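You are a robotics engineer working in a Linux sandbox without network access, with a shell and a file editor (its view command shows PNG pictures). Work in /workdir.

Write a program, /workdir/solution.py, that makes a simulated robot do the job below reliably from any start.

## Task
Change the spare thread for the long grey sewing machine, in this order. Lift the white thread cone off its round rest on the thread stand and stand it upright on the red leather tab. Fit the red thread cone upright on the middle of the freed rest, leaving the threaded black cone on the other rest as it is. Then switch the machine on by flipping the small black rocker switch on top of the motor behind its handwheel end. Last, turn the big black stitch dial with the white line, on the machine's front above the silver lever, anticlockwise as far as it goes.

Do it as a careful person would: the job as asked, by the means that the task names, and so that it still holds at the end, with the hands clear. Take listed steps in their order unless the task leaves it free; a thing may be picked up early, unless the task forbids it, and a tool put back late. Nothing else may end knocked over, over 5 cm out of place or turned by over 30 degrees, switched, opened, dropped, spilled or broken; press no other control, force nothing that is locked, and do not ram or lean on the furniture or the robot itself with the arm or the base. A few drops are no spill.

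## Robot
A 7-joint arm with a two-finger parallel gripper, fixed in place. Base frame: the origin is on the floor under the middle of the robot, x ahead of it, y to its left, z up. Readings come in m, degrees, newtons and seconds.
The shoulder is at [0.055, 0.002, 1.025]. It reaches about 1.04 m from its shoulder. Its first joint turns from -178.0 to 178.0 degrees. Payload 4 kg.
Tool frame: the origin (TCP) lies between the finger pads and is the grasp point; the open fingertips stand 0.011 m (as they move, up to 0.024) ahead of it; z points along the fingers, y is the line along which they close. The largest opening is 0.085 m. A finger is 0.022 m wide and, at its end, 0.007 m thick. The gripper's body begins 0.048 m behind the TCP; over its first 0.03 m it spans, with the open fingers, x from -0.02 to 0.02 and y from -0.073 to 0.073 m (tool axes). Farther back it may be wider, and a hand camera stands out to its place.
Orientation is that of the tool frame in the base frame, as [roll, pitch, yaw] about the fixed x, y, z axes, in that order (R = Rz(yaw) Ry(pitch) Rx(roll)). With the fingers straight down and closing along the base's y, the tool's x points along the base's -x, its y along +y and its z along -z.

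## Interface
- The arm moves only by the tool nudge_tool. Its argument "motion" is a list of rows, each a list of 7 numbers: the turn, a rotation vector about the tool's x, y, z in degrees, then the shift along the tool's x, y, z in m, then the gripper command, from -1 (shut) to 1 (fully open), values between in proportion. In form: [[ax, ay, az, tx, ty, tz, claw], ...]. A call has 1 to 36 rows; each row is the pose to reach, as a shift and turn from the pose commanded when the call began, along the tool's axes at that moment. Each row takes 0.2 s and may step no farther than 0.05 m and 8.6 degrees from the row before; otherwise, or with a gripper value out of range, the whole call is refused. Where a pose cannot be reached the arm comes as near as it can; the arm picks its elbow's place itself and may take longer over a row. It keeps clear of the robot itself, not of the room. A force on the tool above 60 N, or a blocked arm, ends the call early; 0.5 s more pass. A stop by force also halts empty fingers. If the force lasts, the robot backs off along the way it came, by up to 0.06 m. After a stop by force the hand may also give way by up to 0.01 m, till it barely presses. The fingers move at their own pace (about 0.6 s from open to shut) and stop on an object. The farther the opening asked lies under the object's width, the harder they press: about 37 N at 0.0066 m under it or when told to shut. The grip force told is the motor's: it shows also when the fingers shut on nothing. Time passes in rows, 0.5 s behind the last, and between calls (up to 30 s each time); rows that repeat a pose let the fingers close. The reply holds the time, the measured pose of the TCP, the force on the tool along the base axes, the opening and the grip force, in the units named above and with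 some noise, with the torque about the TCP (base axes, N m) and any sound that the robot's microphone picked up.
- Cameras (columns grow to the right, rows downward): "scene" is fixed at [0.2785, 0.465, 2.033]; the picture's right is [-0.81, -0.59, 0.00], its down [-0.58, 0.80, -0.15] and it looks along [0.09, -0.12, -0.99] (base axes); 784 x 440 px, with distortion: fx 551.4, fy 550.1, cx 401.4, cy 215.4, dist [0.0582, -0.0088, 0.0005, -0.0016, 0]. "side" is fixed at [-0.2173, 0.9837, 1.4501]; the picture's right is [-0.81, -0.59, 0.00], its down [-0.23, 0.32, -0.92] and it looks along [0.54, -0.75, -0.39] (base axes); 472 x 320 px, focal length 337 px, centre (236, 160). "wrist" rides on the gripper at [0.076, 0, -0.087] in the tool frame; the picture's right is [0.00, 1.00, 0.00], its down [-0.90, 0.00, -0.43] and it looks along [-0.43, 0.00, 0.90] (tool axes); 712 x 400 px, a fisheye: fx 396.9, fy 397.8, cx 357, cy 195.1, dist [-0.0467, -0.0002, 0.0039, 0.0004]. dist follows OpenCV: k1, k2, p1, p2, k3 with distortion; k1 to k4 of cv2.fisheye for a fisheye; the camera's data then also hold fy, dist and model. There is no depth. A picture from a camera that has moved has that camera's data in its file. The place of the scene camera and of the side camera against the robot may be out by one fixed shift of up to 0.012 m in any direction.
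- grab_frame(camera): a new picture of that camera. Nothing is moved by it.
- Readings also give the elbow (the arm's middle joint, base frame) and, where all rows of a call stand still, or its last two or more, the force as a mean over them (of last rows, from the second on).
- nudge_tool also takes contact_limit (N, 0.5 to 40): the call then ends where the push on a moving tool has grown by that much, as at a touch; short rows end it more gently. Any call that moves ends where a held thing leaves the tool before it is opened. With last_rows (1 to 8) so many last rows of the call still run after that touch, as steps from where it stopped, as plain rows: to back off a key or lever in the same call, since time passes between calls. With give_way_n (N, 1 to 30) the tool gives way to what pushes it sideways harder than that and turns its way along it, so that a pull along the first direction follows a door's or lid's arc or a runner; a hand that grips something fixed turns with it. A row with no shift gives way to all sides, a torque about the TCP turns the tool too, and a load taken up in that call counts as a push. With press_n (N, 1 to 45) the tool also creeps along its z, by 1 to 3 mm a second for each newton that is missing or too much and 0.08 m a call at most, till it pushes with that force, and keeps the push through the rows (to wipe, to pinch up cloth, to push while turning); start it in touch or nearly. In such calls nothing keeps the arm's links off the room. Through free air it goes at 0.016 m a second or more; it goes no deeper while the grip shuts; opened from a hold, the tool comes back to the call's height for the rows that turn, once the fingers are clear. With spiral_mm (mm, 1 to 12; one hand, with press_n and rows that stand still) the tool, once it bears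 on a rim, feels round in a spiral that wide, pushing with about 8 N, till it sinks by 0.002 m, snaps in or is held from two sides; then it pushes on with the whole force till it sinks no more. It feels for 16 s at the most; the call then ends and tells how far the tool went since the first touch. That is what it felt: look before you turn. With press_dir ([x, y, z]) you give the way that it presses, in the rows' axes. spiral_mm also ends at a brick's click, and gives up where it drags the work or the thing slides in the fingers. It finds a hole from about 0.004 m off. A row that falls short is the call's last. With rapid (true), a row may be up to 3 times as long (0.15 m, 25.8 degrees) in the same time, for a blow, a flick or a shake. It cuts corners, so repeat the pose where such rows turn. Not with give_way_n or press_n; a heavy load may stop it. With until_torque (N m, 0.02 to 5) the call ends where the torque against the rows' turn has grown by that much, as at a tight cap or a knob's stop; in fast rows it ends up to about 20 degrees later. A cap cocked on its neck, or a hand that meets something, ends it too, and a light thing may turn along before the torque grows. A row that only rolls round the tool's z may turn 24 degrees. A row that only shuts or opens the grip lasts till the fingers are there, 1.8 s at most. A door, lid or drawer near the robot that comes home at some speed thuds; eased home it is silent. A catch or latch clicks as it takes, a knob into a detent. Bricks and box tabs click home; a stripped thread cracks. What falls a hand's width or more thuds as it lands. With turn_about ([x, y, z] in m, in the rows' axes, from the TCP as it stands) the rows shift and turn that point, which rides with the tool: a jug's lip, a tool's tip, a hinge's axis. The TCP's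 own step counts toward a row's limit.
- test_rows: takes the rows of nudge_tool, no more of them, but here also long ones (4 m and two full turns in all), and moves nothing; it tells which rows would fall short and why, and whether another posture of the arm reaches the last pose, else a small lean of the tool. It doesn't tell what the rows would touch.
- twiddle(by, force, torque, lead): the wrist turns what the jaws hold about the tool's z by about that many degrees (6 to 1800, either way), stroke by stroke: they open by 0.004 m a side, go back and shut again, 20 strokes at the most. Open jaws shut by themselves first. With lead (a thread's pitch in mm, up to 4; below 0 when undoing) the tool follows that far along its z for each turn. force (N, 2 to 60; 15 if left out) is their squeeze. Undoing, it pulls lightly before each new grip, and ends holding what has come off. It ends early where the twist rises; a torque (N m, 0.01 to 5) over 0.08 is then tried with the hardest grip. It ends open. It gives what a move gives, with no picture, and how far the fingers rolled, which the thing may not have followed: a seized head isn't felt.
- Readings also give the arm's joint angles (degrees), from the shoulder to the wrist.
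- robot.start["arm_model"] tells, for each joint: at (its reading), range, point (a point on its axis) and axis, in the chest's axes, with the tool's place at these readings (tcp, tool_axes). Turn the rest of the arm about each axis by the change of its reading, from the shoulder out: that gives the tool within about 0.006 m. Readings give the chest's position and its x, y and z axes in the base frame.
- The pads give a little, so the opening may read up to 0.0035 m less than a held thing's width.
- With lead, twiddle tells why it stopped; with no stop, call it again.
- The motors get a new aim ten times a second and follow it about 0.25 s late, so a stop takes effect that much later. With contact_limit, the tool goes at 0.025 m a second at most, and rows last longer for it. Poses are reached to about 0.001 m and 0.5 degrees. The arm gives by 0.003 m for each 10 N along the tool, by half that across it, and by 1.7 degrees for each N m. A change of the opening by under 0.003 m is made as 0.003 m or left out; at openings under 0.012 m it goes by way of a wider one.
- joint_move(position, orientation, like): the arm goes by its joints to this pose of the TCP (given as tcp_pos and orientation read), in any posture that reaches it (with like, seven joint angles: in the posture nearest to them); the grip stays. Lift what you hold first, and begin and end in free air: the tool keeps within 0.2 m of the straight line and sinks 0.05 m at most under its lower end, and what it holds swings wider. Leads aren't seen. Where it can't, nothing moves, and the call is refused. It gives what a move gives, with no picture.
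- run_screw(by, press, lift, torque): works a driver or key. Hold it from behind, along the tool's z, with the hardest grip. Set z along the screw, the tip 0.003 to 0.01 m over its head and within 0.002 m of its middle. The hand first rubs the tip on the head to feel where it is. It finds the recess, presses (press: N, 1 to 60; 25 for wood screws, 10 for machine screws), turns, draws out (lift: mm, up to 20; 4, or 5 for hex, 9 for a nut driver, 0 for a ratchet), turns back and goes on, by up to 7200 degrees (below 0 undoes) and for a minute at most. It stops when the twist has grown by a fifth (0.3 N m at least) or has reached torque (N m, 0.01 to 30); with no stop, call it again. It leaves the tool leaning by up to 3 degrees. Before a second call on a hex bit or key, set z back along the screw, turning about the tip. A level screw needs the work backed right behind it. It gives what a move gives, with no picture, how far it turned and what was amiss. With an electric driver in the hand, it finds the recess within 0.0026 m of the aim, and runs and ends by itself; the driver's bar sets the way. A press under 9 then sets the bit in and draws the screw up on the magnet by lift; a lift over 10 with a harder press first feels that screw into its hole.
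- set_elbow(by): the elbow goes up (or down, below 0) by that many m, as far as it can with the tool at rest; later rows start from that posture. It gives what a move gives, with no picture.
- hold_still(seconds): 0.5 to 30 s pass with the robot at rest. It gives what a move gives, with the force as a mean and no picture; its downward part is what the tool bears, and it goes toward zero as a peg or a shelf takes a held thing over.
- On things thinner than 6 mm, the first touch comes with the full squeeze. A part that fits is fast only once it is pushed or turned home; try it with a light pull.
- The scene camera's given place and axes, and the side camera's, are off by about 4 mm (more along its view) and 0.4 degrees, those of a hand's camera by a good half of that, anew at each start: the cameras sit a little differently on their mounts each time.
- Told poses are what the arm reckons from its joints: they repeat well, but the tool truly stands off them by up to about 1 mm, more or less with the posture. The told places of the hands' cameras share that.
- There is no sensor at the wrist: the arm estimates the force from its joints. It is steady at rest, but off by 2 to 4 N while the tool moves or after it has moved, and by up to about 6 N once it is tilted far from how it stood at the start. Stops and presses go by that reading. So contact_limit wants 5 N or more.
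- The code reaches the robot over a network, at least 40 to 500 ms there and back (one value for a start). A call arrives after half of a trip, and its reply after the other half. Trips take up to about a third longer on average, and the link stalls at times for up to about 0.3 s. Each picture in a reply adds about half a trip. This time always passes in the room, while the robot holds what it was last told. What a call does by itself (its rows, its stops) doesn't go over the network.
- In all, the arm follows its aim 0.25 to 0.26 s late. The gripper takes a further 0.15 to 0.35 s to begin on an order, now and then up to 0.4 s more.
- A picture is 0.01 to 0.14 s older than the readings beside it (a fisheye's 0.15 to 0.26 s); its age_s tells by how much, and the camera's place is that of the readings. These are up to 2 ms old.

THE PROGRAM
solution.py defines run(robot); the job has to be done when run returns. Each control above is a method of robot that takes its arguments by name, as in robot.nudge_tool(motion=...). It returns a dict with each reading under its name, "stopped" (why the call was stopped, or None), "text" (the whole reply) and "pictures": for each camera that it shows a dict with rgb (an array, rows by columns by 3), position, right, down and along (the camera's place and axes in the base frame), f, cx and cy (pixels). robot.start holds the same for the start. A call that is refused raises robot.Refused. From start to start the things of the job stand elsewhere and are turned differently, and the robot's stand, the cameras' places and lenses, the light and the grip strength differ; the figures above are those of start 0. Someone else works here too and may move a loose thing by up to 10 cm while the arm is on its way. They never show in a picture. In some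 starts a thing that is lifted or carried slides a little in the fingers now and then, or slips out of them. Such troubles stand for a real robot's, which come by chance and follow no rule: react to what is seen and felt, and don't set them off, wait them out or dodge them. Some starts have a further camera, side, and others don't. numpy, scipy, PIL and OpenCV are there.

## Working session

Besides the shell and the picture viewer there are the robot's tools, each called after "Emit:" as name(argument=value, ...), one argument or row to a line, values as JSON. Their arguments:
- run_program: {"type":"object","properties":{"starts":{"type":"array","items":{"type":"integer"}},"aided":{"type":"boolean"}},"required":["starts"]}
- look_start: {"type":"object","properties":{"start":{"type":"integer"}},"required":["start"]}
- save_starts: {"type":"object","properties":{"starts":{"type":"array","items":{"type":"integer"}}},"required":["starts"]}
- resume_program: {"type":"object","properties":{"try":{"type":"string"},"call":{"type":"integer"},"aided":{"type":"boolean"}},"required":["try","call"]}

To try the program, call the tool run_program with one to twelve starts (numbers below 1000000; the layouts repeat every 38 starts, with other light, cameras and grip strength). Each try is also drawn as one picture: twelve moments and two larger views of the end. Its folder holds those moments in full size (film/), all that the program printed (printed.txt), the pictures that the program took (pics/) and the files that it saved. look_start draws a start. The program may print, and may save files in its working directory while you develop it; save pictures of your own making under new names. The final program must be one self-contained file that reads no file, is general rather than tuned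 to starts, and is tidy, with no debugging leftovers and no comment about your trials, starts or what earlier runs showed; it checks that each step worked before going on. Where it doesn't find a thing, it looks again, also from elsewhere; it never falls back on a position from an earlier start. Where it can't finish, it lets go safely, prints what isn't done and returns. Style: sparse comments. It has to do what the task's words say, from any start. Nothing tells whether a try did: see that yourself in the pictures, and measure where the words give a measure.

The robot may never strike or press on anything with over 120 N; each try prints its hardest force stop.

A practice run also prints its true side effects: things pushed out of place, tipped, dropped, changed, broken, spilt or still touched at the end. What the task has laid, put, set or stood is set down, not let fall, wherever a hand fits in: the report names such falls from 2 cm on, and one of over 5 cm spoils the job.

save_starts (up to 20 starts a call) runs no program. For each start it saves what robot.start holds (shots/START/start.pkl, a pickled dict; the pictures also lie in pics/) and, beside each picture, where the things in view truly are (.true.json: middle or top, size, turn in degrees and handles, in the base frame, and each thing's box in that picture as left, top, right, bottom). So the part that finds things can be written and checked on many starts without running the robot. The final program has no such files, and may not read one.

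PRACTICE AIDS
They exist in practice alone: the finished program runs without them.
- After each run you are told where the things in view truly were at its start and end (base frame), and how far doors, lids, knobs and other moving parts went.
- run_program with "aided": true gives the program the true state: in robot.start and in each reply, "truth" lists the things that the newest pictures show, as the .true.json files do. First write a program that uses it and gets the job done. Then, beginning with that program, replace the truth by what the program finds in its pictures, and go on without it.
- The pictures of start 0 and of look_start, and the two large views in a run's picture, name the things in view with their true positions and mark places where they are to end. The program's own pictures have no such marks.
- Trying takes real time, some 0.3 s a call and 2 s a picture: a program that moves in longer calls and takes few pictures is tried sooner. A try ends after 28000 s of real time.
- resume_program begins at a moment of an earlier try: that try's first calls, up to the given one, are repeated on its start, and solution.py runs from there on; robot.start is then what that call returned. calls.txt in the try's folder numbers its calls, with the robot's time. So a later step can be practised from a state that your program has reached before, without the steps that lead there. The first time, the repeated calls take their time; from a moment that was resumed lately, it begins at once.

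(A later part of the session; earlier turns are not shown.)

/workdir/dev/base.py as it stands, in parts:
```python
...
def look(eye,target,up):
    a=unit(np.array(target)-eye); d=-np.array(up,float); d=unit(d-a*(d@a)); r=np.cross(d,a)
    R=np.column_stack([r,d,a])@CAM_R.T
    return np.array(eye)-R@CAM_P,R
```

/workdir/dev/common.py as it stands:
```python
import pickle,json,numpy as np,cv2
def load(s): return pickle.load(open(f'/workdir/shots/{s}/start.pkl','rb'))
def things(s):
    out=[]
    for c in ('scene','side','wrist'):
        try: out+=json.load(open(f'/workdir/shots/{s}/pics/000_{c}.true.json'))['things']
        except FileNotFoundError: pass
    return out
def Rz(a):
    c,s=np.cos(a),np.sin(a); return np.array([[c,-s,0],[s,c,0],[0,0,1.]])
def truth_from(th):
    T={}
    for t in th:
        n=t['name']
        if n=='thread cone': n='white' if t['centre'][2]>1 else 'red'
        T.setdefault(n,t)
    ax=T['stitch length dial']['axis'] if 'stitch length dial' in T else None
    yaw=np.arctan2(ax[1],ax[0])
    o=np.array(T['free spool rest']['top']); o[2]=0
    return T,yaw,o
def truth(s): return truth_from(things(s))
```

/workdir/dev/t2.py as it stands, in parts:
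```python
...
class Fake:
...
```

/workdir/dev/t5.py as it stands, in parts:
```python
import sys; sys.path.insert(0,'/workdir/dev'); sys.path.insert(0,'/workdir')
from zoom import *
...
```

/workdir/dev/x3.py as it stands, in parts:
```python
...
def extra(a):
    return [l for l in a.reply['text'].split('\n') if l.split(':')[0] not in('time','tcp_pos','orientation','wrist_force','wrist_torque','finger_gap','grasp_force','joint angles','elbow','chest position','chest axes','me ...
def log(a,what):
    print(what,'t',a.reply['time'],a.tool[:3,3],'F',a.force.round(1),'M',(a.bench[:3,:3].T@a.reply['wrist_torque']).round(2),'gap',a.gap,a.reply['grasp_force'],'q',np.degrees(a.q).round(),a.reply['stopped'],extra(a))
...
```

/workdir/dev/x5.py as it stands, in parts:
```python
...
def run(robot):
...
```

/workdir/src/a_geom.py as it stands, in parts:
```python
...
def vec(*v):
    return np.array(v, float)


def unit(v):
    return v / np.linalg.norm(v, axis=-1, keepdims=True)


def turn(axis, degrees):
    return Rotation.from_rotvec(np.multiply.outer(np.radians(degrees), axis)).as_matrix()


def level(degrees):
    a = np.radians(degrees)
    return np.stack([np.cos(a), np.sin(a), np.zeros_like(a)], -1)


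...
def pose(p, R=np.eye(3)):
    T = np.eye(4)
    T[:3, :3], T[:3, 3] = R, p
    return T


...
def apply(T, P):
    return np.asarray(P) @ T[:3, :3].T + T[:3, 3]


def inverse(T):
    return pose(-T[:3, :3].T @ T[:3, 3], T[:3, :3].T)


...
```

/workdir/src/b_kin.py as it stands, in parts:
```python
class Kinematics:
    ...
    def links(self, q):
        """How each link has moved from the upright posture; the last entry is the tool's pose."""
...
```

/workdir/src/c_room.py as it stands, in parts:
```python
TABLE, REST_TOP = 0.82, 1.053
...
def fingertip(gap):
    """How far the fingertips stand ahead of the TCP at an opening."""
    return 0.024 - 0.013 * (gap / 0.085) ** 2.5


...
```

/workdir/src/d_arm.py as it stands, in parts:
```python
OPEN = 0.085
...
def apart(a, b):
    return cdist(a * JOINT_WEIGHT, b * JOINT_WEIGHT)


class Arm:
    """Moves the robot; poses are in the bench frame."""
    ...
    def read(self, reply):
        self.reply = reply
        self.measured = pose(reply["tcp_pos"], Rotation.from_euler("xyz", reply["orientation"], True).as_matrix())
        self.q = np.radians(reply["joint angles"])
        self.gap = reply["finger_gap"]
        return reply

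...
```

View /workdir/v/a.png

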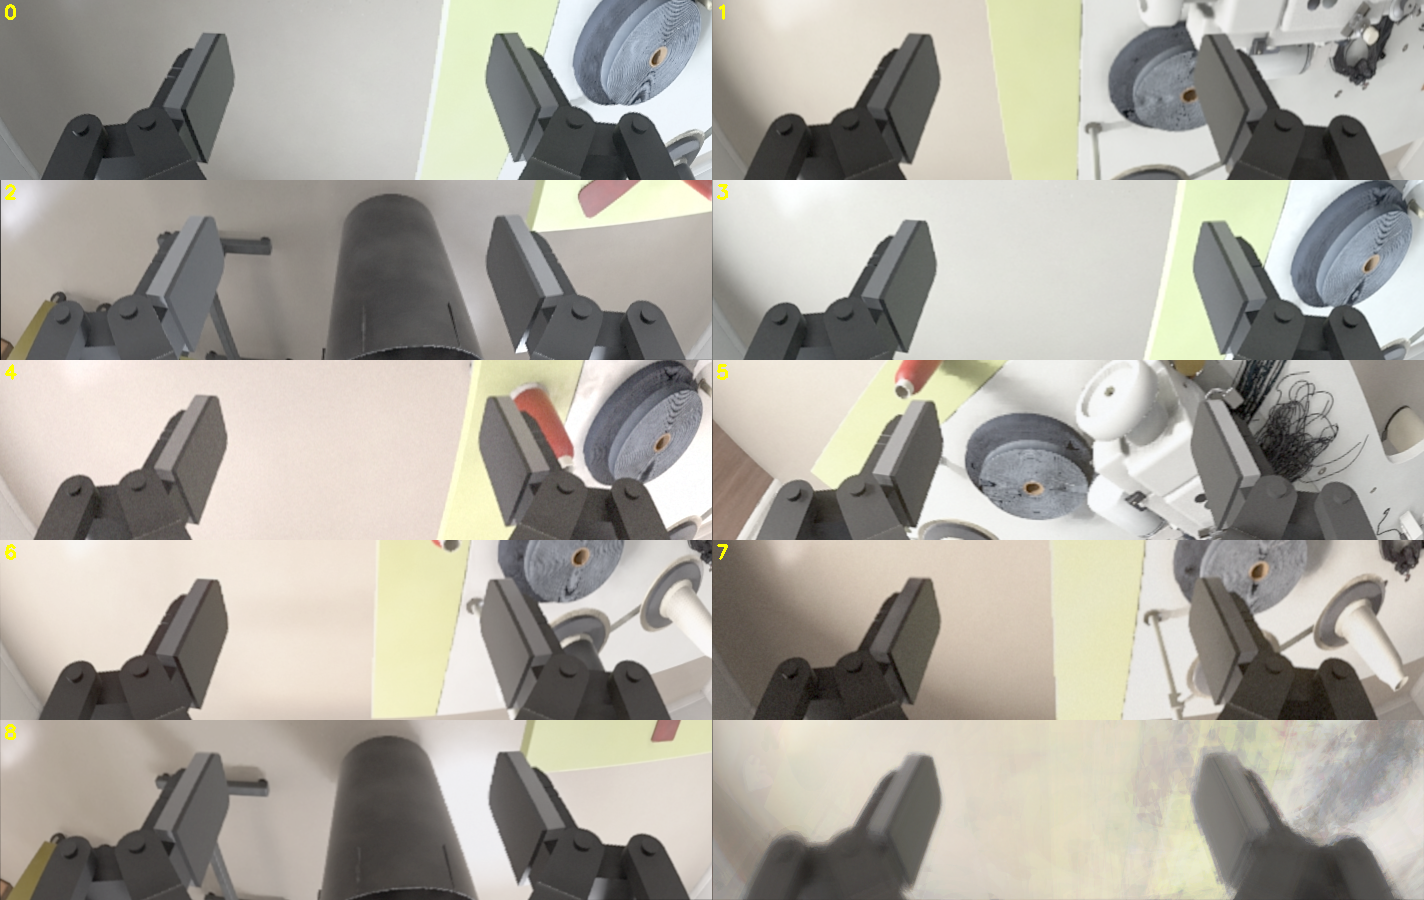

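```bash
cd /workdir && cat > src/e_view.py <<'EOF'


LIGHT, GREEN, RED = range(3)


def camera_pose(picture):
    axes = np.column_stack([picture["right"], picture["down"], picture["along"]])
    return pose(picture["position"], Rotation.from_matrix(axes).as_matrix())


def ramp(value, low, high):
    return np.clip((value - low) / (high - low), 0, 1)


class View:
    """A picture as logarithmic light, green and red channels, with its camera's pose."""

    def __init__(self, picture, camera, blind=None):
        self.camera, self.blind = camera, blind
        self.focal = vec(picture["f"], picture.get("fy", picture["f"]))
        self.centre = vec(picture["cx"], picture["cy"])
        self.dist, self.fisheye = picture.get("dist", np.zeros(5)), picture.get("model") == "fisheye"
        rgb = np.log(cv2.GaussianBlur(np.float32(picture["rgb"]), (0, 0), 0.7) + 12)
        pixels = rgb[::4, ::4].reshape(-1, 3)
        pale = pixels[(np.ptp(pixels, axis=1) < 0.22) & (pixels.max(1) < np.log(262))]
        pale = pale if len(pale) > 200 else pixels
        r, g, b = np.moveaxis(rgb - np.median(pale[pale[:, 1] >= np.percentile(pale[:, 1], 70)], 0), 2, 0)
        self.channels = np.dstack([(r + g + b) / 3, g - b - np.maximum(r - g, 0), r - g - np.maximum(g - b, 0) / 2])
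        self.size = vec(*r.shape[::-1])

    def project(self, P):
        x, y, z = np.moveaxis(apply(inverse(self.camera), P), -1, 0)
        k = self.dist
        if self.fisheye:
            r = np.hypot(x, y) + 1e-12
            t = np.arctan2(r, z)
            scale = t * np.polyval([*k[3::-1], 1], t * t) / r
            return np.stack([x * scale, y * scale], -1) * self.focal + self.centre
        x, y = x / np.maximum(z, 1e-3), y / np.maximum(z, 1e-3)
        r2 = np.minimum(x * x + y * y, 2)
        scale = np.polyval([k[4], k[1], k[0], 1], r2) + 2 * k[2] * y + 2 * k[3] * x
        return np.stack([x * scale + k[3] * r2, y * scale + k[2] * r2], -1) * self.focal + self.centre

    def sample(self, uv):
        return np.stack([ndimage.map_coordinates(self.channels[..., c], np.moveaxis(uv[..., ::-1], -1, 0),
                                                 order=1, mode="nearest") for c in range(3)], -1)

    def shows(self, P):
        """Whether points lie in the picture and are not behind the hand."""
        uv = self.project(P)
        inside = ((uv > 3) & (uv < self.size - 4)).all(-1)
        if self.blind is not None:
            u, v = np.moveaxis(np.clip(uv, 0, self.size - 1).astype(int), -1, 0)
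            inside &= ~self.blind[v, u]
        return inside

    def colours(self, P):
        return self.sample(self.project(P))


@dataclass
class Outline:
    """Points on edges, each with a point further along its edge, one inside it, and its look.

    The look weighs the channels so that the inside is the higher side; all zeros accept any edge.
    """
    points: np.ndarray
    ahead: np.ndarray
    inside: np.ndarray
    look: np.ndarray

    def __add__(self, other):
        return Outline(*(np.vstack(pair) for pair in zip(vars(self).values(), vars(other).values())))

    def only(self, keep):
        return Outline(*(part[keep] for part in vars(self).values()))


DARK, PALE, GREENER, REDDER, ANY = vec(-1, 0, 0), vec(1, 0, 0), vec(0, 2, 0), vec(0, 0, 1), vec(0, 0, 0)


def edge(a, b, inward, look, n=12):
    a, b = np.array(a, float), np.array(b, float)
    points = a + (np.arange(n)[:, None] + 0.5) / n * (b - a)
    return Outline(points, points + 1e-3 * unit(b - a), points + 1e-3 * np.array(inward), np.tile(look, (n, 1)))


def ring(middle, radius, look, degrees=np.arange(0, 360, 10.0), axes=np.eye(3)):
    points, ahead, inside = (middle + r * level(degrees + d) @ axes.T
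                             for r, d in ((radius, 0), (radius, 1), (radius - 1e-3, 0)))
    return Outline(points, ahead, inside, np.tile(look, (len(degrees), 1)))


def edge_profiles(view, outline, T, reach):
    """Pixels, inward normals and the edge strength at each whole pixel along the normals."""
    uv, ahead, inside = (view.project(apply(T, P)) for P in (outline.points, outline.ahead, outline.inside))
    normal = unit((ahead - uv) @ [[0, 1], [-1, 0]] + 1e-12)
    normal *= np.sign(np.sum(normal * (inside - uv), 1, keepdims=True))
    profile = view.sample(uv[:, None] + np.arange(-reach - 2, reach + 3)[:, None] * normal[:, None])
    change = profile[:, 2:] - profile[:, :-2]
    signed = np.einsum("nkc,nc->nk", change, outline.look)
    return uv, normal, np.where(outline.look.any(1)[:, None], signed, np.linalg.norm(change, axis=2))


def fit(view, model, T, freedom, reaches=(8, 5, 3, 2), faint=0.06):
    """Move a model onto the picture's edges; gives its pose and the share of its outline that is met.

    model(T) is the outline seen at pose T, in the model's own frame; freedom is how far it may well
    shift along (m) and turn about (degrees) its own axes.
    """
    first, freedom, x, share = T, np.array(freedom, float), np.zeros(6), 0.0

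    def moved(x):
        step = x * freedom
        return first @ pose(step[:3], Rotation.from_rotvec(step[3:], degrees=True).as_matrix())

    for reach in reaches:
        outline = model(moved(x))
        outline = outline.only(view.shows(apply(moved(x), outline.points)))
        if len(outline.points) < 8:
            return first, 0.0
        uv, normal, strength = edge_profiles(view, outline, moved(x), reach)
        before, here, after = strength[:, :-2], strength[:, 1:-1], strength[:, 2:]
        offsets = np.arange(-reach, reach + 1)
        peaks = np.where((here >= before) & (here > after) & (here > faint), here, 0)
        best = np.arange(len(uv)), (np.sqrt(peaks) * np.exp(-0.5 * (offsets / reach) ** 2)).argmax(1)
        bend = np.minimum(before[best] - 2 * here[best] + after[best], -1e-6)
        found = offsets[best[1]] + np.clip((before[best] - after[best]) / (2 * bend), -0.5, 0.5)
        weight = np.minimum(peaks[best] / (3 * faint), 1)

        def misses(x):
            return np.sum((view.project(apply(moved(x), outline.points)) - uv) * normal, 1) - found

        for _ in range(4):
            miss = misses(x)
            J = np.column_stack([(misses(x + 1e-3 * e) - miss) / 1e-3 for e in np.eye(6)])
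            w = weight / (1 + (miss / (0.4 * reach)) ** 2) ** 2 / 4
            x = x - np.linalg.solve(J.T @ (w[:, None] * J) + np.eye(6), J.T @ (w * miss) + x)
        share = np.mean((np.abs(misses(x)) < 1.5) & (weight > 0))
    return moved(x), float(share)
EOF
cat > src/f_find.py <<'EOF'


STRIP_X, STRIP_Y = (-0.567, 0.5), (-0.415, -0.262)
ROLL, ROLL_RADIUS = vec(0.031, -0.093, 0.842), 0.12
OTHER_REST, PAD_RADIUS = vec(0.066, -0.176, REST_TOP), 0.057


def finger_outline(gap):
    tip, parts = fingertip(OPEN), []
    for s in (1, -1):
        y = s * gap / 2
        parts += [edge((0.011, y + s * 0.001, tip), (0.011, y + s * 0.006, tip), -Z, DARK, 8),
                  edge((0.009, y, tip), (-0.009, y, tip), -Z, DARK),
                  edge((-0.011, y, tip - 0.003), (-0.011, y, tip - 0.034), X, DARK, 20)]
    return sum(parts[1:], parts[0])


def find_mount(picture, told, gap):
    """The hand camera's pose on the tool, from where the open fingers show."""
    view, outline = View(picture, told), finger_outline(gap)
    tries = [fit(view, lambda T: outline, pose(d), (0.003, 0.003, 0.003, 0, 0, 0), (12, 8, 4, 2), 0.1)
             for d in (0 * Y, 0.003 * Y, -0.003 * Y)]
    T, share = max(tries, key=lambda t: t[1])
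    return inverse(T) @ told, share


def rough_bench(view):
    """The bench's pose from the green strip and the dark webbing roll, and how well they match."""
    step = 0.01
    floor, patch = (np.stack([*np.meshgrid(a, a), np.zeros((len(a), len(a)))], -1)
                    for a in (np.arange(-160, 161) * step, np.arange(-80, 81) * step))
    top, raised = floor + TABLE * Z, floor + ROLL[2] * Z
    green = np.float32(ramp(view.colours(top)[..., GREEN], 0.1, 0.22) * view.shows(top))
    dark = np.float32(ramp(-view.colours(raised)[..., LIGHT], 0.4, 0.75) * view.shows(raised))
    best = (-np.inf, None)
    for yaw in range(0, 360, 3):
        x, y, _ = np.moveaxis(patch @ turn(Z, yaw), -1, 0)
        off_strip = np.maximum.reduce([STRIP_X[0] - x, x - STRIP_X[1], STRIP_Y[0] - y, y - STRIP_Y[1]])
        off_roll = np.hypot(x - ROLL[0], y - ROLL[1]) - ROLL_RADIUS
        score = 0
        for seen, off, weight in ((green, off_strip, 0.7), (dark, off_roll, 0.3)):
            inner, outer = off < 0, (off > 0) & (off < 0.06)
            score += weight * cv2.filter2D(seen, -1, np.float32(inner / inner.sum() - outer / outer.sum()))
        if score.max() > best[0]:
            best = score.max(), pose(floor.reshape(-1, 3)[score.argmax()], turn(Z, yaw))
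    return best[1], float(best[0])


def bench_outline():
    (x0, x1), (y0, y1) = STRIP_X, STRIP_Y
    return (edge((x0, y0, TABLE), (x1, y0, TABLE), Y, GREENER, 50)
            + edge((x0, y1, TABLE), (x1, y1, TABLE), -Y, GREENER, 50)
            + edge((x0, y0, TABLE), (x0, y1, TABLE), X, GREENER, 16)
            + edge((x1, y0, TABLE), (x1, y1, TABLE), -X, GREENER, 16)
            + ring(REST_TOP * Z, PAD_RADIUS, DARK) + ring(OTHER_REST, PAD_RADIUS, DARK))
EOF
cat > dev/t7.py <<'EOF'
import sys,time; sys.path.insert(0,'dev'); sys.path.insert(0,'.')
import common
from lib import *
np.set_printoptions(precision=1,suppress=True,linewidth=170)
M=[];E=[]
for s in range(40):
    o=common.load(s); T,yaw,org=common.truth(s); B=pose(org,turn(Z,np.degrees(yaw)))
    tool=pose(o['tcp_pos'],Rotation.from_euler('xyz',o['orientation'],True).as_matrix()); p=o['pictures']['wrist']
    told=inverse(tool)@camera_pose(p); m,sh=find_mount(p,told,o['finger_gap']); M.append([*(m[:3,3]-told[:3,3])*1000,sh])
    t=time.time(); p=o['pictures']['scene']; v=View(p,camera_pose(p)); R,sc=rough_bench(v); t=time.time()-t
    F,sh2=fit(v,lambda T:bench_outline(),R,(.02,.02,0.005,0,0,2))
    def err(A): D=inverse(B)@A; return np.array([*(apply(D,[-.15,-.15,0])-[-.15,-.15,0])*1000,np.degrees(np.arctan2(D[1,0],D[0,0]))])
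    E.append(err(F)); print(s,np.array(M[-1][:3]),round(sh,2),'|',err(R),round(sc,2),err(F),round(sh2,2))
M=np.array(M); g=M[:,3]>.7; print(M[g].mean(0),M[g].std(0),t); print(np.mean(E,0),np.std(E,0))
EOF
cat src/[a-f]*.py > lib.py; python3 dev/t7.py
```

```text
0 [ 1.9 -1.1 -1.9] 0.8 | [-14.   4.   0.   0.] 0.78 [-8.9  3.1  4.3 -0.1] 0.81
1 [0.7 1.  3.2] 0.68 | [16.  4.  0.  0.] 0.74 [14.   6.  -2.1  0.5] 0.66
2 [-2.9  1.1  3.5] 0.6 | [-4.  4.  0.  0.] 0.81 [-3.8 -0.7  4.8 -0.1] 0.84
3 [1.3 3.  2.3] 0.8 | [16. -6.  0.  0.] 0.79 [15.9 -9.   2.6  0.1] 0.71
4 [ 0.6  0.9 -1.2] 0.8 | [-4. -6.  0.  0.] 0.84 [-3.6 -4.   4.5  0. ] 0.8
5 [ 3.2  0.2 -2. ] 0.79 | [-7.1 -5.7  0.  -0. ] 0.67 [-5.1 -8.9 -1.1  0.6] 0.82
6 [ 2.4  0.8 -0.4] 0.79 | [-4.  4.  0.  0.] 0.77 [-0.1  2.9  0.7  0.1] 0.71
7 [1.9 1.5 1.6] 0.68 | [-4.  4.  0.  0.] 0.71 [-4.3  3.2  3.2 -0.1] 0.73
8 [-2.6  0.2  5.4] 0.68 | [-14.  -6.   0.   0.] 0.81 [-16.7  -5.7  -4.3   0.1] 0.84
9 [-2.2  0.7  4.9] 0.53 | [6. 4. 0. 0.] 0.77 [ 0.6  4.8  2.7 -0.1] 0.78
10 [ 0.7 -1.1  1.1] 0.61 | [ 6. -6.  0.  0.] 0.76 [ 3.2 -9.9  3.9 -0. ] 0.9
11 [ 0.8 -0.9  2.4] 0.44 | [-4.  4.  0.  0.] 0.67 [-2.6  3.5  3.4  0. ] 0.63
12 [-2.6 -1.   3.4] 0.8 | [  6. -16.   0.  -0.] 0.78 [  3.7 -11.   -1.7  -0.1] 0.77
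13 [ 2.7  1.9 -1.5] 0.8 | [-4.  4.  0. -0.] 0.81 [ 0.3 -2.4  5.   0.2] 0.8
14 [-0.3 -0.4 -1.1] 0.8 | [-14.  14.   0.   0.] 0.83 [-11.4  11.8  -0.1   0.7] 0.92
15 [-1.   0.   0.8] 0.79 | [-14.  -6.   0.   0.] 0.84 [-10.7  -6.3   3.3  -0.1] 0.75
16 [-1.1 -0.4  1.8] 0.8 | [-4.  4.  0.  0.] 0.81 [-1.9  4.6  2.8  0.2] 0.86
17 [1.5 0.  0.8] 0.8 | [-4. 14.  0.  0.] 0.79 [2.4 9.1 2.2 0.2] 0.8
18 [-0.5  1.6 -1.3] 0.6 | [  1.4 -14.1   0.   -0. ] 0.73 [  7.6 -14.5   3.2  -0.2] 0.73
19 [-1.5  1.8  2.7] 0.79 | [-14.  -6.   0.   0.] 0.84 [-10.3  -9.2   3.9  -0.3] 0.86
20 [-2.8  2.8  2.7] 0.7 | [ 6. -6.  0.  0.] 0.68 [10.3 -3.5  3.1  1. ] 0.79
21 [-0.2  0.8 -2.5] 0.66 | [ -4. -16.   0.   0.] 0.67 [ -0.3 -13.    3.6   0. ] 0.64
22 [-0.9  2.6  2.2] 0.78 | [-13.4  -7.8   0.   -0. ] 0.76 [ -6.2 -10.4   1.3   0.1] 0.72
23 [-0.8  4.  -0.3] 0.57 | [ 8.5 -7.1  0.  -0. ] 0.61 [-0.8 -4.9  6.4  0.2] 0.79
24 [-1.5  2.1 -0.8] 0.76 | [ 6.  4.  0. -0.] 0.55 [ 6.8  3.3 -0.6  0.3] 0.7
25 [-1.3 -0.2 -0.6] 0.8 | [-14.  14.   0.   0.] 0.74 [-3.7 11.5  2.7  0.3] 0.86
26 [-2.4 -2.1  3.1] 0.65 | [-14.   4.   0.   0.] 0.75 [-10.1   3.    3.3   0.1] 0.88
27 [ 1.5 -2.4  3.9] 0.8 | [6. 4. 0. 0.] 0.77 [-0.   1.8  1.2 -0. ] 0.73
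28 [-1.2  0.8  2.5] 0.7 | [-4. 14.  0.  0.] 0.62 [2.3 8.1 3.9 0.3] 0.83
29 [-2.2  1.4  3.2] 0.75 | [ 6. -6.  0.  0.] 0.71 [ 1.7 -7.4  1.4 -0. ] 0.63
30 [2.  1.8 1.8] 0.79 | [-14.  -6.   0.   0.] 0.81 [-15.2  -2.7  -1.1   0.3] 0.84
31 [-1.3 -1.5  3.2] 0.78 | [-4.  3.  0.  0.] 0.83 [ 1.8  4.3 -1.5 -0.1] 0.86
32 [-1.6  0.2  3.2] 0.79 | [ -4. -16.   0.   0.] 0.85 [ -4.6 -13.5   2.3  -0.2] 0.89
33 [-3.  -1.7  2.6] 0.79 | [-14.  -6.   0.   0.] 0.63 [-9.3 -5.   4.5 -0. ] 0.77
34 [-4.2 -0.1  4.8] 0.61 | [-4. -6.  0.  0.] 0.75 [-7.9 -6.2  3.2  0.5] 0.73
35 [ 1.6 -0.3  0.8] 0.8 | [-4. -6.  0.  0.] 0.81 [ 1.6 -4.5  3.9 -0. ] 0.93
36 [-0.1 -1.5  1.8] 0.78 | [6. 4. 0. 0.] 0.76 [ 3.7  4.5  2.3 -0.2] 0.68
37 [ 0.8  2.4 -1.9] 0.7 | [-14. -27.   0.   0.] 0.73 [-14.7 -24.2   6.   -0.7] 0.71
38 [-1.4 -0.9 -2.9] 0.54 | [-14.   4.   0.   0.] 0.71 [-14.4  -1.2   4.6  -0. ] 0.76
39 [-3.  -1.5 -0.7] 0.75 | [-14.   4.   0.   0.] 0.66 [-6.5 -1.1 -1.3  0.3] 0.83
[-0.1  0.2  1.   0.8] [1.9 1.5 1.9 0. ] 1.2638239860534668
[-2.4 -2.3  2.3  0.1] [7.6 7.7 2.4 0.3]
```

```bash
cd /workdir && cat > dev/viz.py <<'EOF'
import cv2,numpy as np,sys
sys.path.insert(0,'/workdir'); sys.path.insert(0,'/workdir/dev')
import common
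from lib import *
np.set_printoptions(precision=1,suppress=True,linewidth=170)
def crop(pic,view,items,k=3,pad=25,size=None,gamma=.7,box=None,label=''):
    """items: (points in the view's frame, colour)"""
    uvs=[(view.project(P),c) for P,c in items]; a=np.vstack([u for u,_ in uvs]); h,w=pic['rgb'].shape[:2]
    if box is None:
        lo=np.clip(a.min(0)-pad,0,[w-10,h-10]); hi=np.clip(a.max(0)+pad,10,[w,h]); box=(*lo.astype(int),*hi.astype(int))
    x0,y0,x1,y1=box
    if size: k=min(size[0]/(x1-x0),size[1]/(y1-y0))
    im=(255*(pic['rgb'][y0:y1,x0:x1,::-1]/255.)**gamma).astype(np.uint8); im=cv2.resize(im,None,fx=k,fy=k,interpolation=cv2.INTER_CUBIC)
    for u,c in uvs:
        for p in (u-[x0,y0]+.5)*k-.5:
            if np.abs(p).max()<5000: cv2.circle(im,tuple(np.round(p*16).astype(int)),18,c,-1,cv2.LINE_AA,4)
    if size:
        o=np.zeros((size[1],size[0],3),np.uint8); im=im[:size[1],:size[0]]; o[:im.shape[0],:im.shape[1]]=im; im=o
    if label: cv2.putText(im,str(label),(3,14),0,.5,(0,255,255),1,cv2.LINE_AA)
    return im
def sheet(ims,nc,path='/workdir/v/a.png'):
    ims=list(ims)
    while len(ims)%nc: ims.append(ims[0]*0)
    cv2.imwrite(path,np.vstack([np.hstack(ims[i:i+nc]) for i in range(0,len(ims),nc)]))
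R_,G_,B_,Y_,M_=(0,0,255),(0,255,0),(255,120,0),(0,255,255),(255,0,255)
EOF
python3 - <<'EOF'
import sys; sys.path.insert(0,'dev')
from viz import *
ims=[]
for s in (3,4):
    o=common.load(s); tool=pose(o['tcp_pos'],Rotation.from_euler('xyz',o['orientation'],True).as_matrix()); p=o['pictures']['wrist']
    told=inverse(tool)@camera_pose(p); m,sh=find_mount(p,told,o['finger_gap']); P=finger_outline(o['finger_gap']).points
    for side in (P[:40],P[40:]): ims.append(crop(p,View(p,m),[(side,R_)],size=(380,600)))
sheet(ims,4)
EOF
```

```text
(no output)
```

View /workdir/v/a.png

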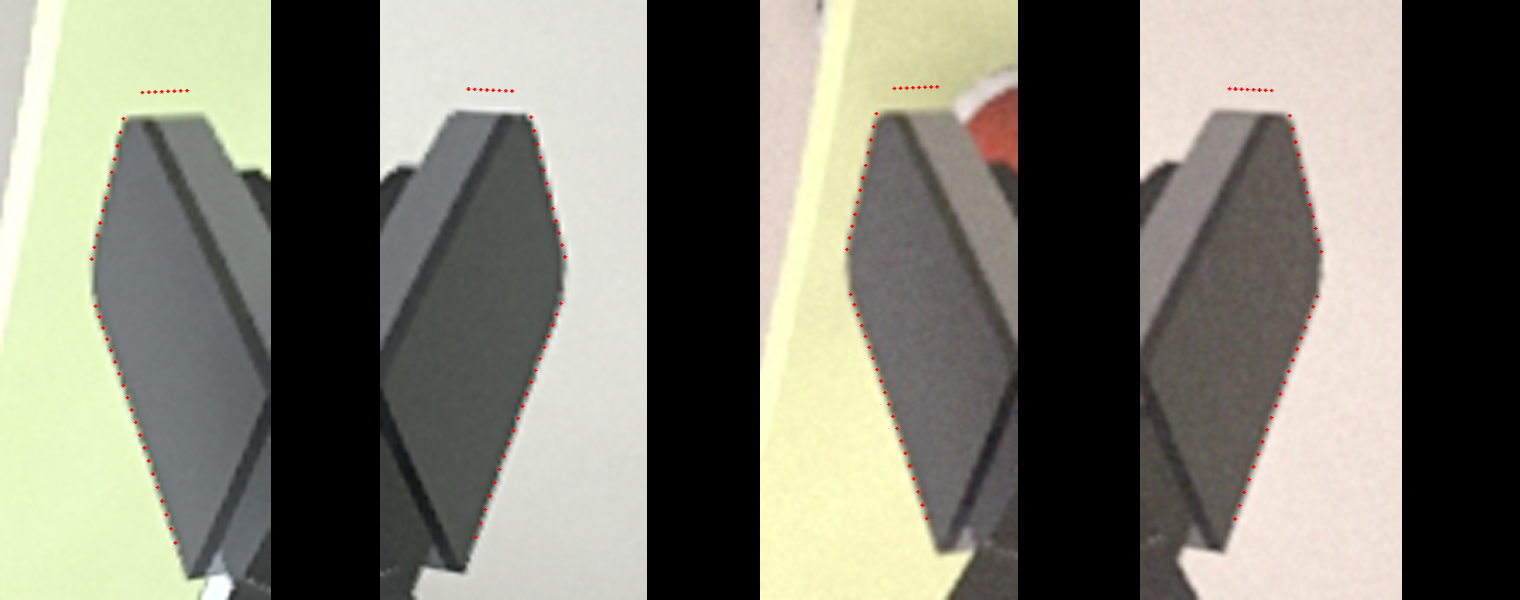

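```bash
cd /workdir && cat > dev/t8.py <<'EOF'
from viz import *
import lib
D=[]
for s in range(40):
    o=common.load(s); tool=pose(o['tcp_pos'],Rotation.from_euler('xyz',o['orientation'],True).as_matrix()); p=o['pictures']['wrist']
    D.append((p,inverse(tool)@camera_pose(p),o['finger_gap']))
for xt,tip,xl in ((.0092,.011,-.011),(.0085,.011,-.011),(.0092,.0105,-.011),(.0098,.010,-.011),(.0092,.010,-.011)):
    def fo(gap):
        parts=[]
        for s in (1,-1):
            y=s*gap/2
            parts += [edge((xt, y + s * 0.001, tip), (xt, y + s * 0.006, tip), -Z, DARK, 10), edge((0.007, y, tip), (-0.008, y, tip), -Z, DARK), edge((xl, y, tip - 0.003), (xl, y, tip - 0.034), X, DARK, 20)]
        return sum(parts[1:], parts[0])
    lib.finger_outline=fo
    M=np.array([[*(m[:3,3]-t[:3,3])*1000,sh*100] for p,t,g in D for m,sh in [lib.find_mount(p,t,g)]]); g=M[:,3]>80
    print(xt,tip,xl,g.sum(),M[g].mean(0),M[g].std(0),np.sort(M[:,3])[:8])
EOF
python3 dev/t8.py
```

```text
0.0092 0.011 -0.011 21 [ 0.1  0.1  1.5 91.7] [1.8 1.4 1.8 5.9] [58.3 60.7 60.7 64.3 66.7 66.7 72.6 73.8]
0.0085 0.011 -0.011 32 [-0.2  0.4  0.6 94.6] [1.8 1.5 2.  6.1] [59.5 71.4 72.6 72.6 73.8 77.4 78.6 78.6]
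0.0092 0.0105 -0.011 23 [ 0.1  0.2  1.  90.6] [1.8 1.5 1.9 5.9] [60.7 60.7 63.1 66.7 69.  73.8 75.  75. ]
0.0098 0.01 -0.011 1 [-2.9 -1.8  3.3 85.7] [0. 0. 0. 0.] [53.6 54.8 56.  56.  57.1 58.3 58.3 59.5]
0.0092 0.01 -0.011 22 [ 0.2  0.1  0.5 90.8] [1.8 1.5 1.9 5.4] [60.7 60.7 60.7 60.7 66.7 70.2 73.8 75. ]
```

```bash
cd /workdir && python3 - <<'EOF'
import re
s=open('src/f_find.py').read()
s=s.replace("edge((0.011, y + s * 0.001, tip), (0.011, y + s * 0.006, tip), -Z, DARK, 8)","edge((0.0083, y + s * 0.001, tip), (0.0083, y + s * 0.006, tip), -Z, DARK, 10)").replace("edge((0.009, y, tip), (-0.009, y, tip), -Z, DARK)","edge((0.007, y, tip), (-0.008, y, tip), -Z, DARK)")
open('src/f_find.py','w').write(s)
EOF
cat > dev/t9.py <<'EOF'
import sys; sys.argv=[sys.argv[0]]+sys.argv[1:]
A=sys.argv[1:]; sys.argv=sys.argv[:1]
exec(open('dev/t2.py').read())
tr=S.Arm.travel
def travel(self,path):
    if self.held is not None or len(A)<3:
        L=sum(apart(path[i:i+1],path[i+1:i+2])[0,0] for i in range(len(path)-1))
        q=np.vstack([np.linspace(a,b,20) for a,b in zip(path,path[1:])]); P=apply(inverse(self.bench),self.kin.links(q)[:,7,:3,3])
        print(' R',len(path)-1,round(L,1),round(apart(path[:1],path[-1:])[0,0],1),'len',np.linalg.norm(np.diff(P,axis=0),axis=1).sum().round(2),'ymin',P[:,1].min().round(2),'xmin',P[:,0].min().round(2),'z',P[:,2].max().round(2),end=';')
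        if len(A)<3: print(); print(np.degrees(path).round())
    return tr(self,path)
S.Arm.travel=travel; S.print=lambda *a,**k:None
for n in A:
    print('\nSTART',n,end=''); S.run(Fake(int(n)))
EOF
python3 dev/t9.py 0; export OMP_NUM_THREADS=1; (python3 dev/t9.py $(seq 1 18) > v/f1.txt & python3 dev/t9.py $(seq 19 37) > v/f2.txt; wait); cat v/f1.txt v/f2.txt
```

```text
START 0 R 1 2.3 2.3 len 0.49 ymin -0.53 xmin -0.19 z 1.16;
[[-114.  -27.  -72.   90.  -26.   98. -140.]
 [ -97.  -44.  -84.   98. -103.   78.   85.]]
 R 6 8.4 4.7 len 2.02 ymin -0.74 xmin -0.49 z 1.43;
[[-103.  -47.  -88.   76. -102.   74.   67.]
 [-115.  -29.  -85.   47.  -83.   85.   39.]
 [-132.  -30.  -80.   68.  -49.   56.   17.]
 [-144.  -15. -108.   87.  -39.   32.   29.]
 [-121.   11.  -63.  135.  -83.   42.  132.]
 [ -39.   59. -112.  123.    9.   43.   53.]
 [  -9.   85. -108.  129.   42.   49.   38.]]
 R 4 1.5 1.0 len 0.48 ymin -0.44 xmin -0.44 z 1.06;
[[ -21.   95. -103.  123.   41.   63.   54.]
 [ -25.   89. -107.  127.   31.   73.   47.]
 [ -33.   84. -110.  120.   23.   79.   48.]
 [ -41.   83. -115.  107.   20.   82.   59.]
 [ -48.   92. -101.   93.   31.   96.   81.]]
 R 2 2.1 2.0 len 0.58 ymin -0.37 xmin -0.26 z 1.23;
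[[ -46.   88. -105.  106.   26.   84.   70.]
 [  -9.   65. -121.   79.   68.   62.   -0.]
 [  -0.   56. -102.   76.   85.   53.  -30.]]

START 1 R 3 2.2 1.7 len 0.64 ymin -0.26 xmin -0.4 z 1.23; R 2 2.1 1.8 len 0.64 ymin -0.38 xmin -0.38 z 1.21;
START 2 R 2 1.8 1.7 len 0.7 ymin -0.37 xmin -0.45 z 1.21; R 3 2.1 1.8 len 0.6 ymin -0.34 xmin -0.34 z 1.21;
START 3 R 2 2.8 2.0 len 1.03 ymin -0.27 xmin -0.52 z 1.26; R 2 1.8 1.7 len 0.45 ymin -0.29 xmin -0.2 z 1.21;
START 4 R 3 2.4 1.9 len 0.73 ymin -0.15 xmin -0.44 z 1.21; R 3 2.2 1.8 len 0.61 ymin -0.34 xmin -0.13 z 1.29;
START 5 R 2 2.6 1.9 len 0.85 ymin -0.45 xmin -0.46 z 1.22; R 3 1.6 1.4 len 0.56 ymin -0.42 xmin -0.06 z 1.21;
START 6 R 2 2.3 1.7 len 0.87 ymin -0.14 xmin -0.54 z 1.22; R 2 2.2 1.9 len 0.6 ymin -0.34 xmin -0.16 z 1.27;
START 7 R 3 2.2 1.6 len 0.56 ymin -0.32 xmin -0.28 z 1.21; R 2 2.2 1.9 len 0.55 ymin -0.33 xmin -0.16 z 1.24;
START 8 R 2 1.5 1.5 len 0.53 ymin -0.33 xmin -0.31 z 1.21; R 2 1.9 1.6 len 0.69 ymin -0.33 xmin -0.38 z 1.21;
START 9 R 4 2.2 1.9 len 0.6 ymin -0.33 xmin -0.39 z 1.21; R 3 2.0 1.5 len 0.62 ymin -0.22 xmin -0.41 z 1.21;
START 10 R 3 2.5 2.1 len 0.69 ymin -0.25 xmin -0.46 z 1.21; R 2 2.1 2.0 len 0.51 ymin -0.36 xmin -0.2 z 1.21;
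START 11 R 2 2.4 1.9 len 0.66 ymin -0.15 xmin -0.52 z 1.22; R 2 2.1 1.7 len 0.52 ymin -0.27 xmin -0.22 z 1.24;
START 12 R 3 2.8 2.4 len 0.7 ymin -0.28 xmin -0.45 z 1.21; R 2 2.0 1.8 len 0.62 ymin -0.37 xmin -0.24 z 1.21;
START 13 R 4 2.7 2.1 len 0.77 ymin -0.21 xmin -0.43 z 1.24; R 3 1.8 1.6 len 0.47 ymin -0.35 xmin -0.12 z 1.21;
START 14 R 3 1.9 1.6 len 0.69 ymin -0.2 xmin -0.45 z 1.21; R 3 1.9 1.7 len 0.56 ymin -0.36 xmin -0.13 z 1.22;
START 15 R 4 2.2 1.8 len 0.77 ymin -0.26 xmin -0.39 z 1.21; R 2 2.2 1.9 len 0.54 ymin -0.35 xmin -0.18 z 1.23;
START 16 R 4 2.7 2.3 len 0.63 ymin -0.37 xmin -0.31 z 1.21; R 2 2.0 1.8 len 0.69 ymin -0.18 xmin -0.39 z 1.21;
START 17 R 3 2.4 1.7 len 0.99 ymin -0.34 xmin -0.48 z 1.27; R 3 2.4 1.6 len 0.82 ymin -0.27 xmin -0.45 z 1.23;
START 18 R 3 2.2 1.8 len 0.61 ymin -0.23 xmin -0.42 z 1.21; R 4 2.0 1.6 len 0.56 ymin -0.27 xmin -0.28 z 1.21;
START 19 R 4 2.5 1.8 len 0.8 ymin -0.36 xmin -0.36 z 1.22; R 2 1.8 1.6 len 0.5 ymin -0.34 xmin -0.18 z 1.21;
START 20 R 2 2.0 1.5 len 0.71 ymin -0.35 xmin -0.44 z 1.21; R 3 1.7 1.5 len 0.51 ymin -0.29 xmin -0.27 z 1.21;
START 21 R 3 2.2 1.8 len 0.52 ymin -0.3 xmin -0.29 z 1.2; R 3 2.1 1.8 len 0.55 ymin -0.38 xmin -0.08 z 1.22;
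START 22 R 3 3.6 2.8 len 1.03 ymin -0.37 xmin -0.46 z 1.39; R 4 2.3 1.6 len 0.71 ymin -0.24 xmin -0.44 z 1.21;
START 23 R 3 2.2 1.7 len 0.6 ymin -0.17 xmin -0.4 z 1.21; R 3 1.9 1.6 len 0.49 ymin -0.32 xmin -0.24 z 1.21;
START 24 R 2 1.9 1.7 len 0.72 ymin -0.37 xmin -0.42 z 1.21; R 3 2.0 1.8 len 0.51 ymin -0.29 xmin -0.24 z 1.21;
START 25 R 2 2.6 2.4 len 0.51 ymin -0.37 xmin -0.2 z 1.21; R 3 2.0 1.8 len 0.68 ymin -0.18 xmin -0.4 z 1.21;
START 26 R 3 2.7 2.3 len 0.78 ymin -0.33 xmin -0.52 z 1.24; R 2 2.4 2.0 len 0.61 ymin -0.38 xmin -0.26 z 1.24;
START 27 R 3 2.5 1.7 len 0.76 ymin -0.28 xmin -0.43 z 1.2; R 2 2.0 1.7 len 0.56 ymin -0.32 xmin -0.17 z 1.21;
START 28 R 3 2.4 2.1 len 0.63 ymin -0.29 xmin -0.32 z 1.22; R 3 1.9 1.6 len 0.51 ymin -0.35 xmin -0.1 z 1.25;
START 29 R 6 8.9 3.7 len 2.36 ymin -0.65 xmin -0.87 z 1.52; R 3 2.0 1.6 len 0.71 ymin -0.31 xmin -0.36 z 1.21;
START 30 R 3 2.7 1.8 len 0.77 ymin -0.19 xmin -0.4 z 1.35; R 2 2.1 1.7 len 0.57 ymin -0.34 xmin -0.14 z 1.23;
START 31 R 1 2.0 2.0 len 0.73 ymin -0.39 xmin -0.51 z 1.21; R 2 1.2 1.1 len 0.48 ymin -0.38 xmin -0.17 z 1.21;
START 32 R 3 3.3 1.9 len 0.8 ymin -0.3 xmin -0.42 z 1.27; R 4 2.0 1.6 len 0.52 ymin -0.3 xmin -0.27 z 1.22;
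START 33 R 3 2.2 1.8 len 0.65 ymin -0.18 xmin -0.38 z 1.21; R 2 1.5 1.3 len 0.39 ymin -0.25 xmin -0.15 z 1.21;
START 34 R 3 2.2 1.8 len 0.63 ymin -0.37 xmin -0.31 z 1.21; R 2 1.9 1.7 len 0.57 ymin -0.39 xmin -0.12 z 1.22;
START 35 R 3 2.9 2.0 len 0.97 ymin -0.24 xmin -0.42 z 1.4; R 3 2.2 1.7 len 0.82 ymin -0.37 xmin -0.3 z 1.21;
START 36 R 4 2.1 1.8 len 0.8 ymin -0.34 xmin -0.5 z 1.21; R 3 2.0 1.8 len 0.68 ymin -0.19 xmin -0.37 z 1.21;
START 37 R 3 1.6 1.6 len 0.64 ymin -0.38 xmin -0.41 z 1.21; R 1 1.3 1.3 len 0.47 ymin -0.32 xmin -0.24 z 1.23;
```

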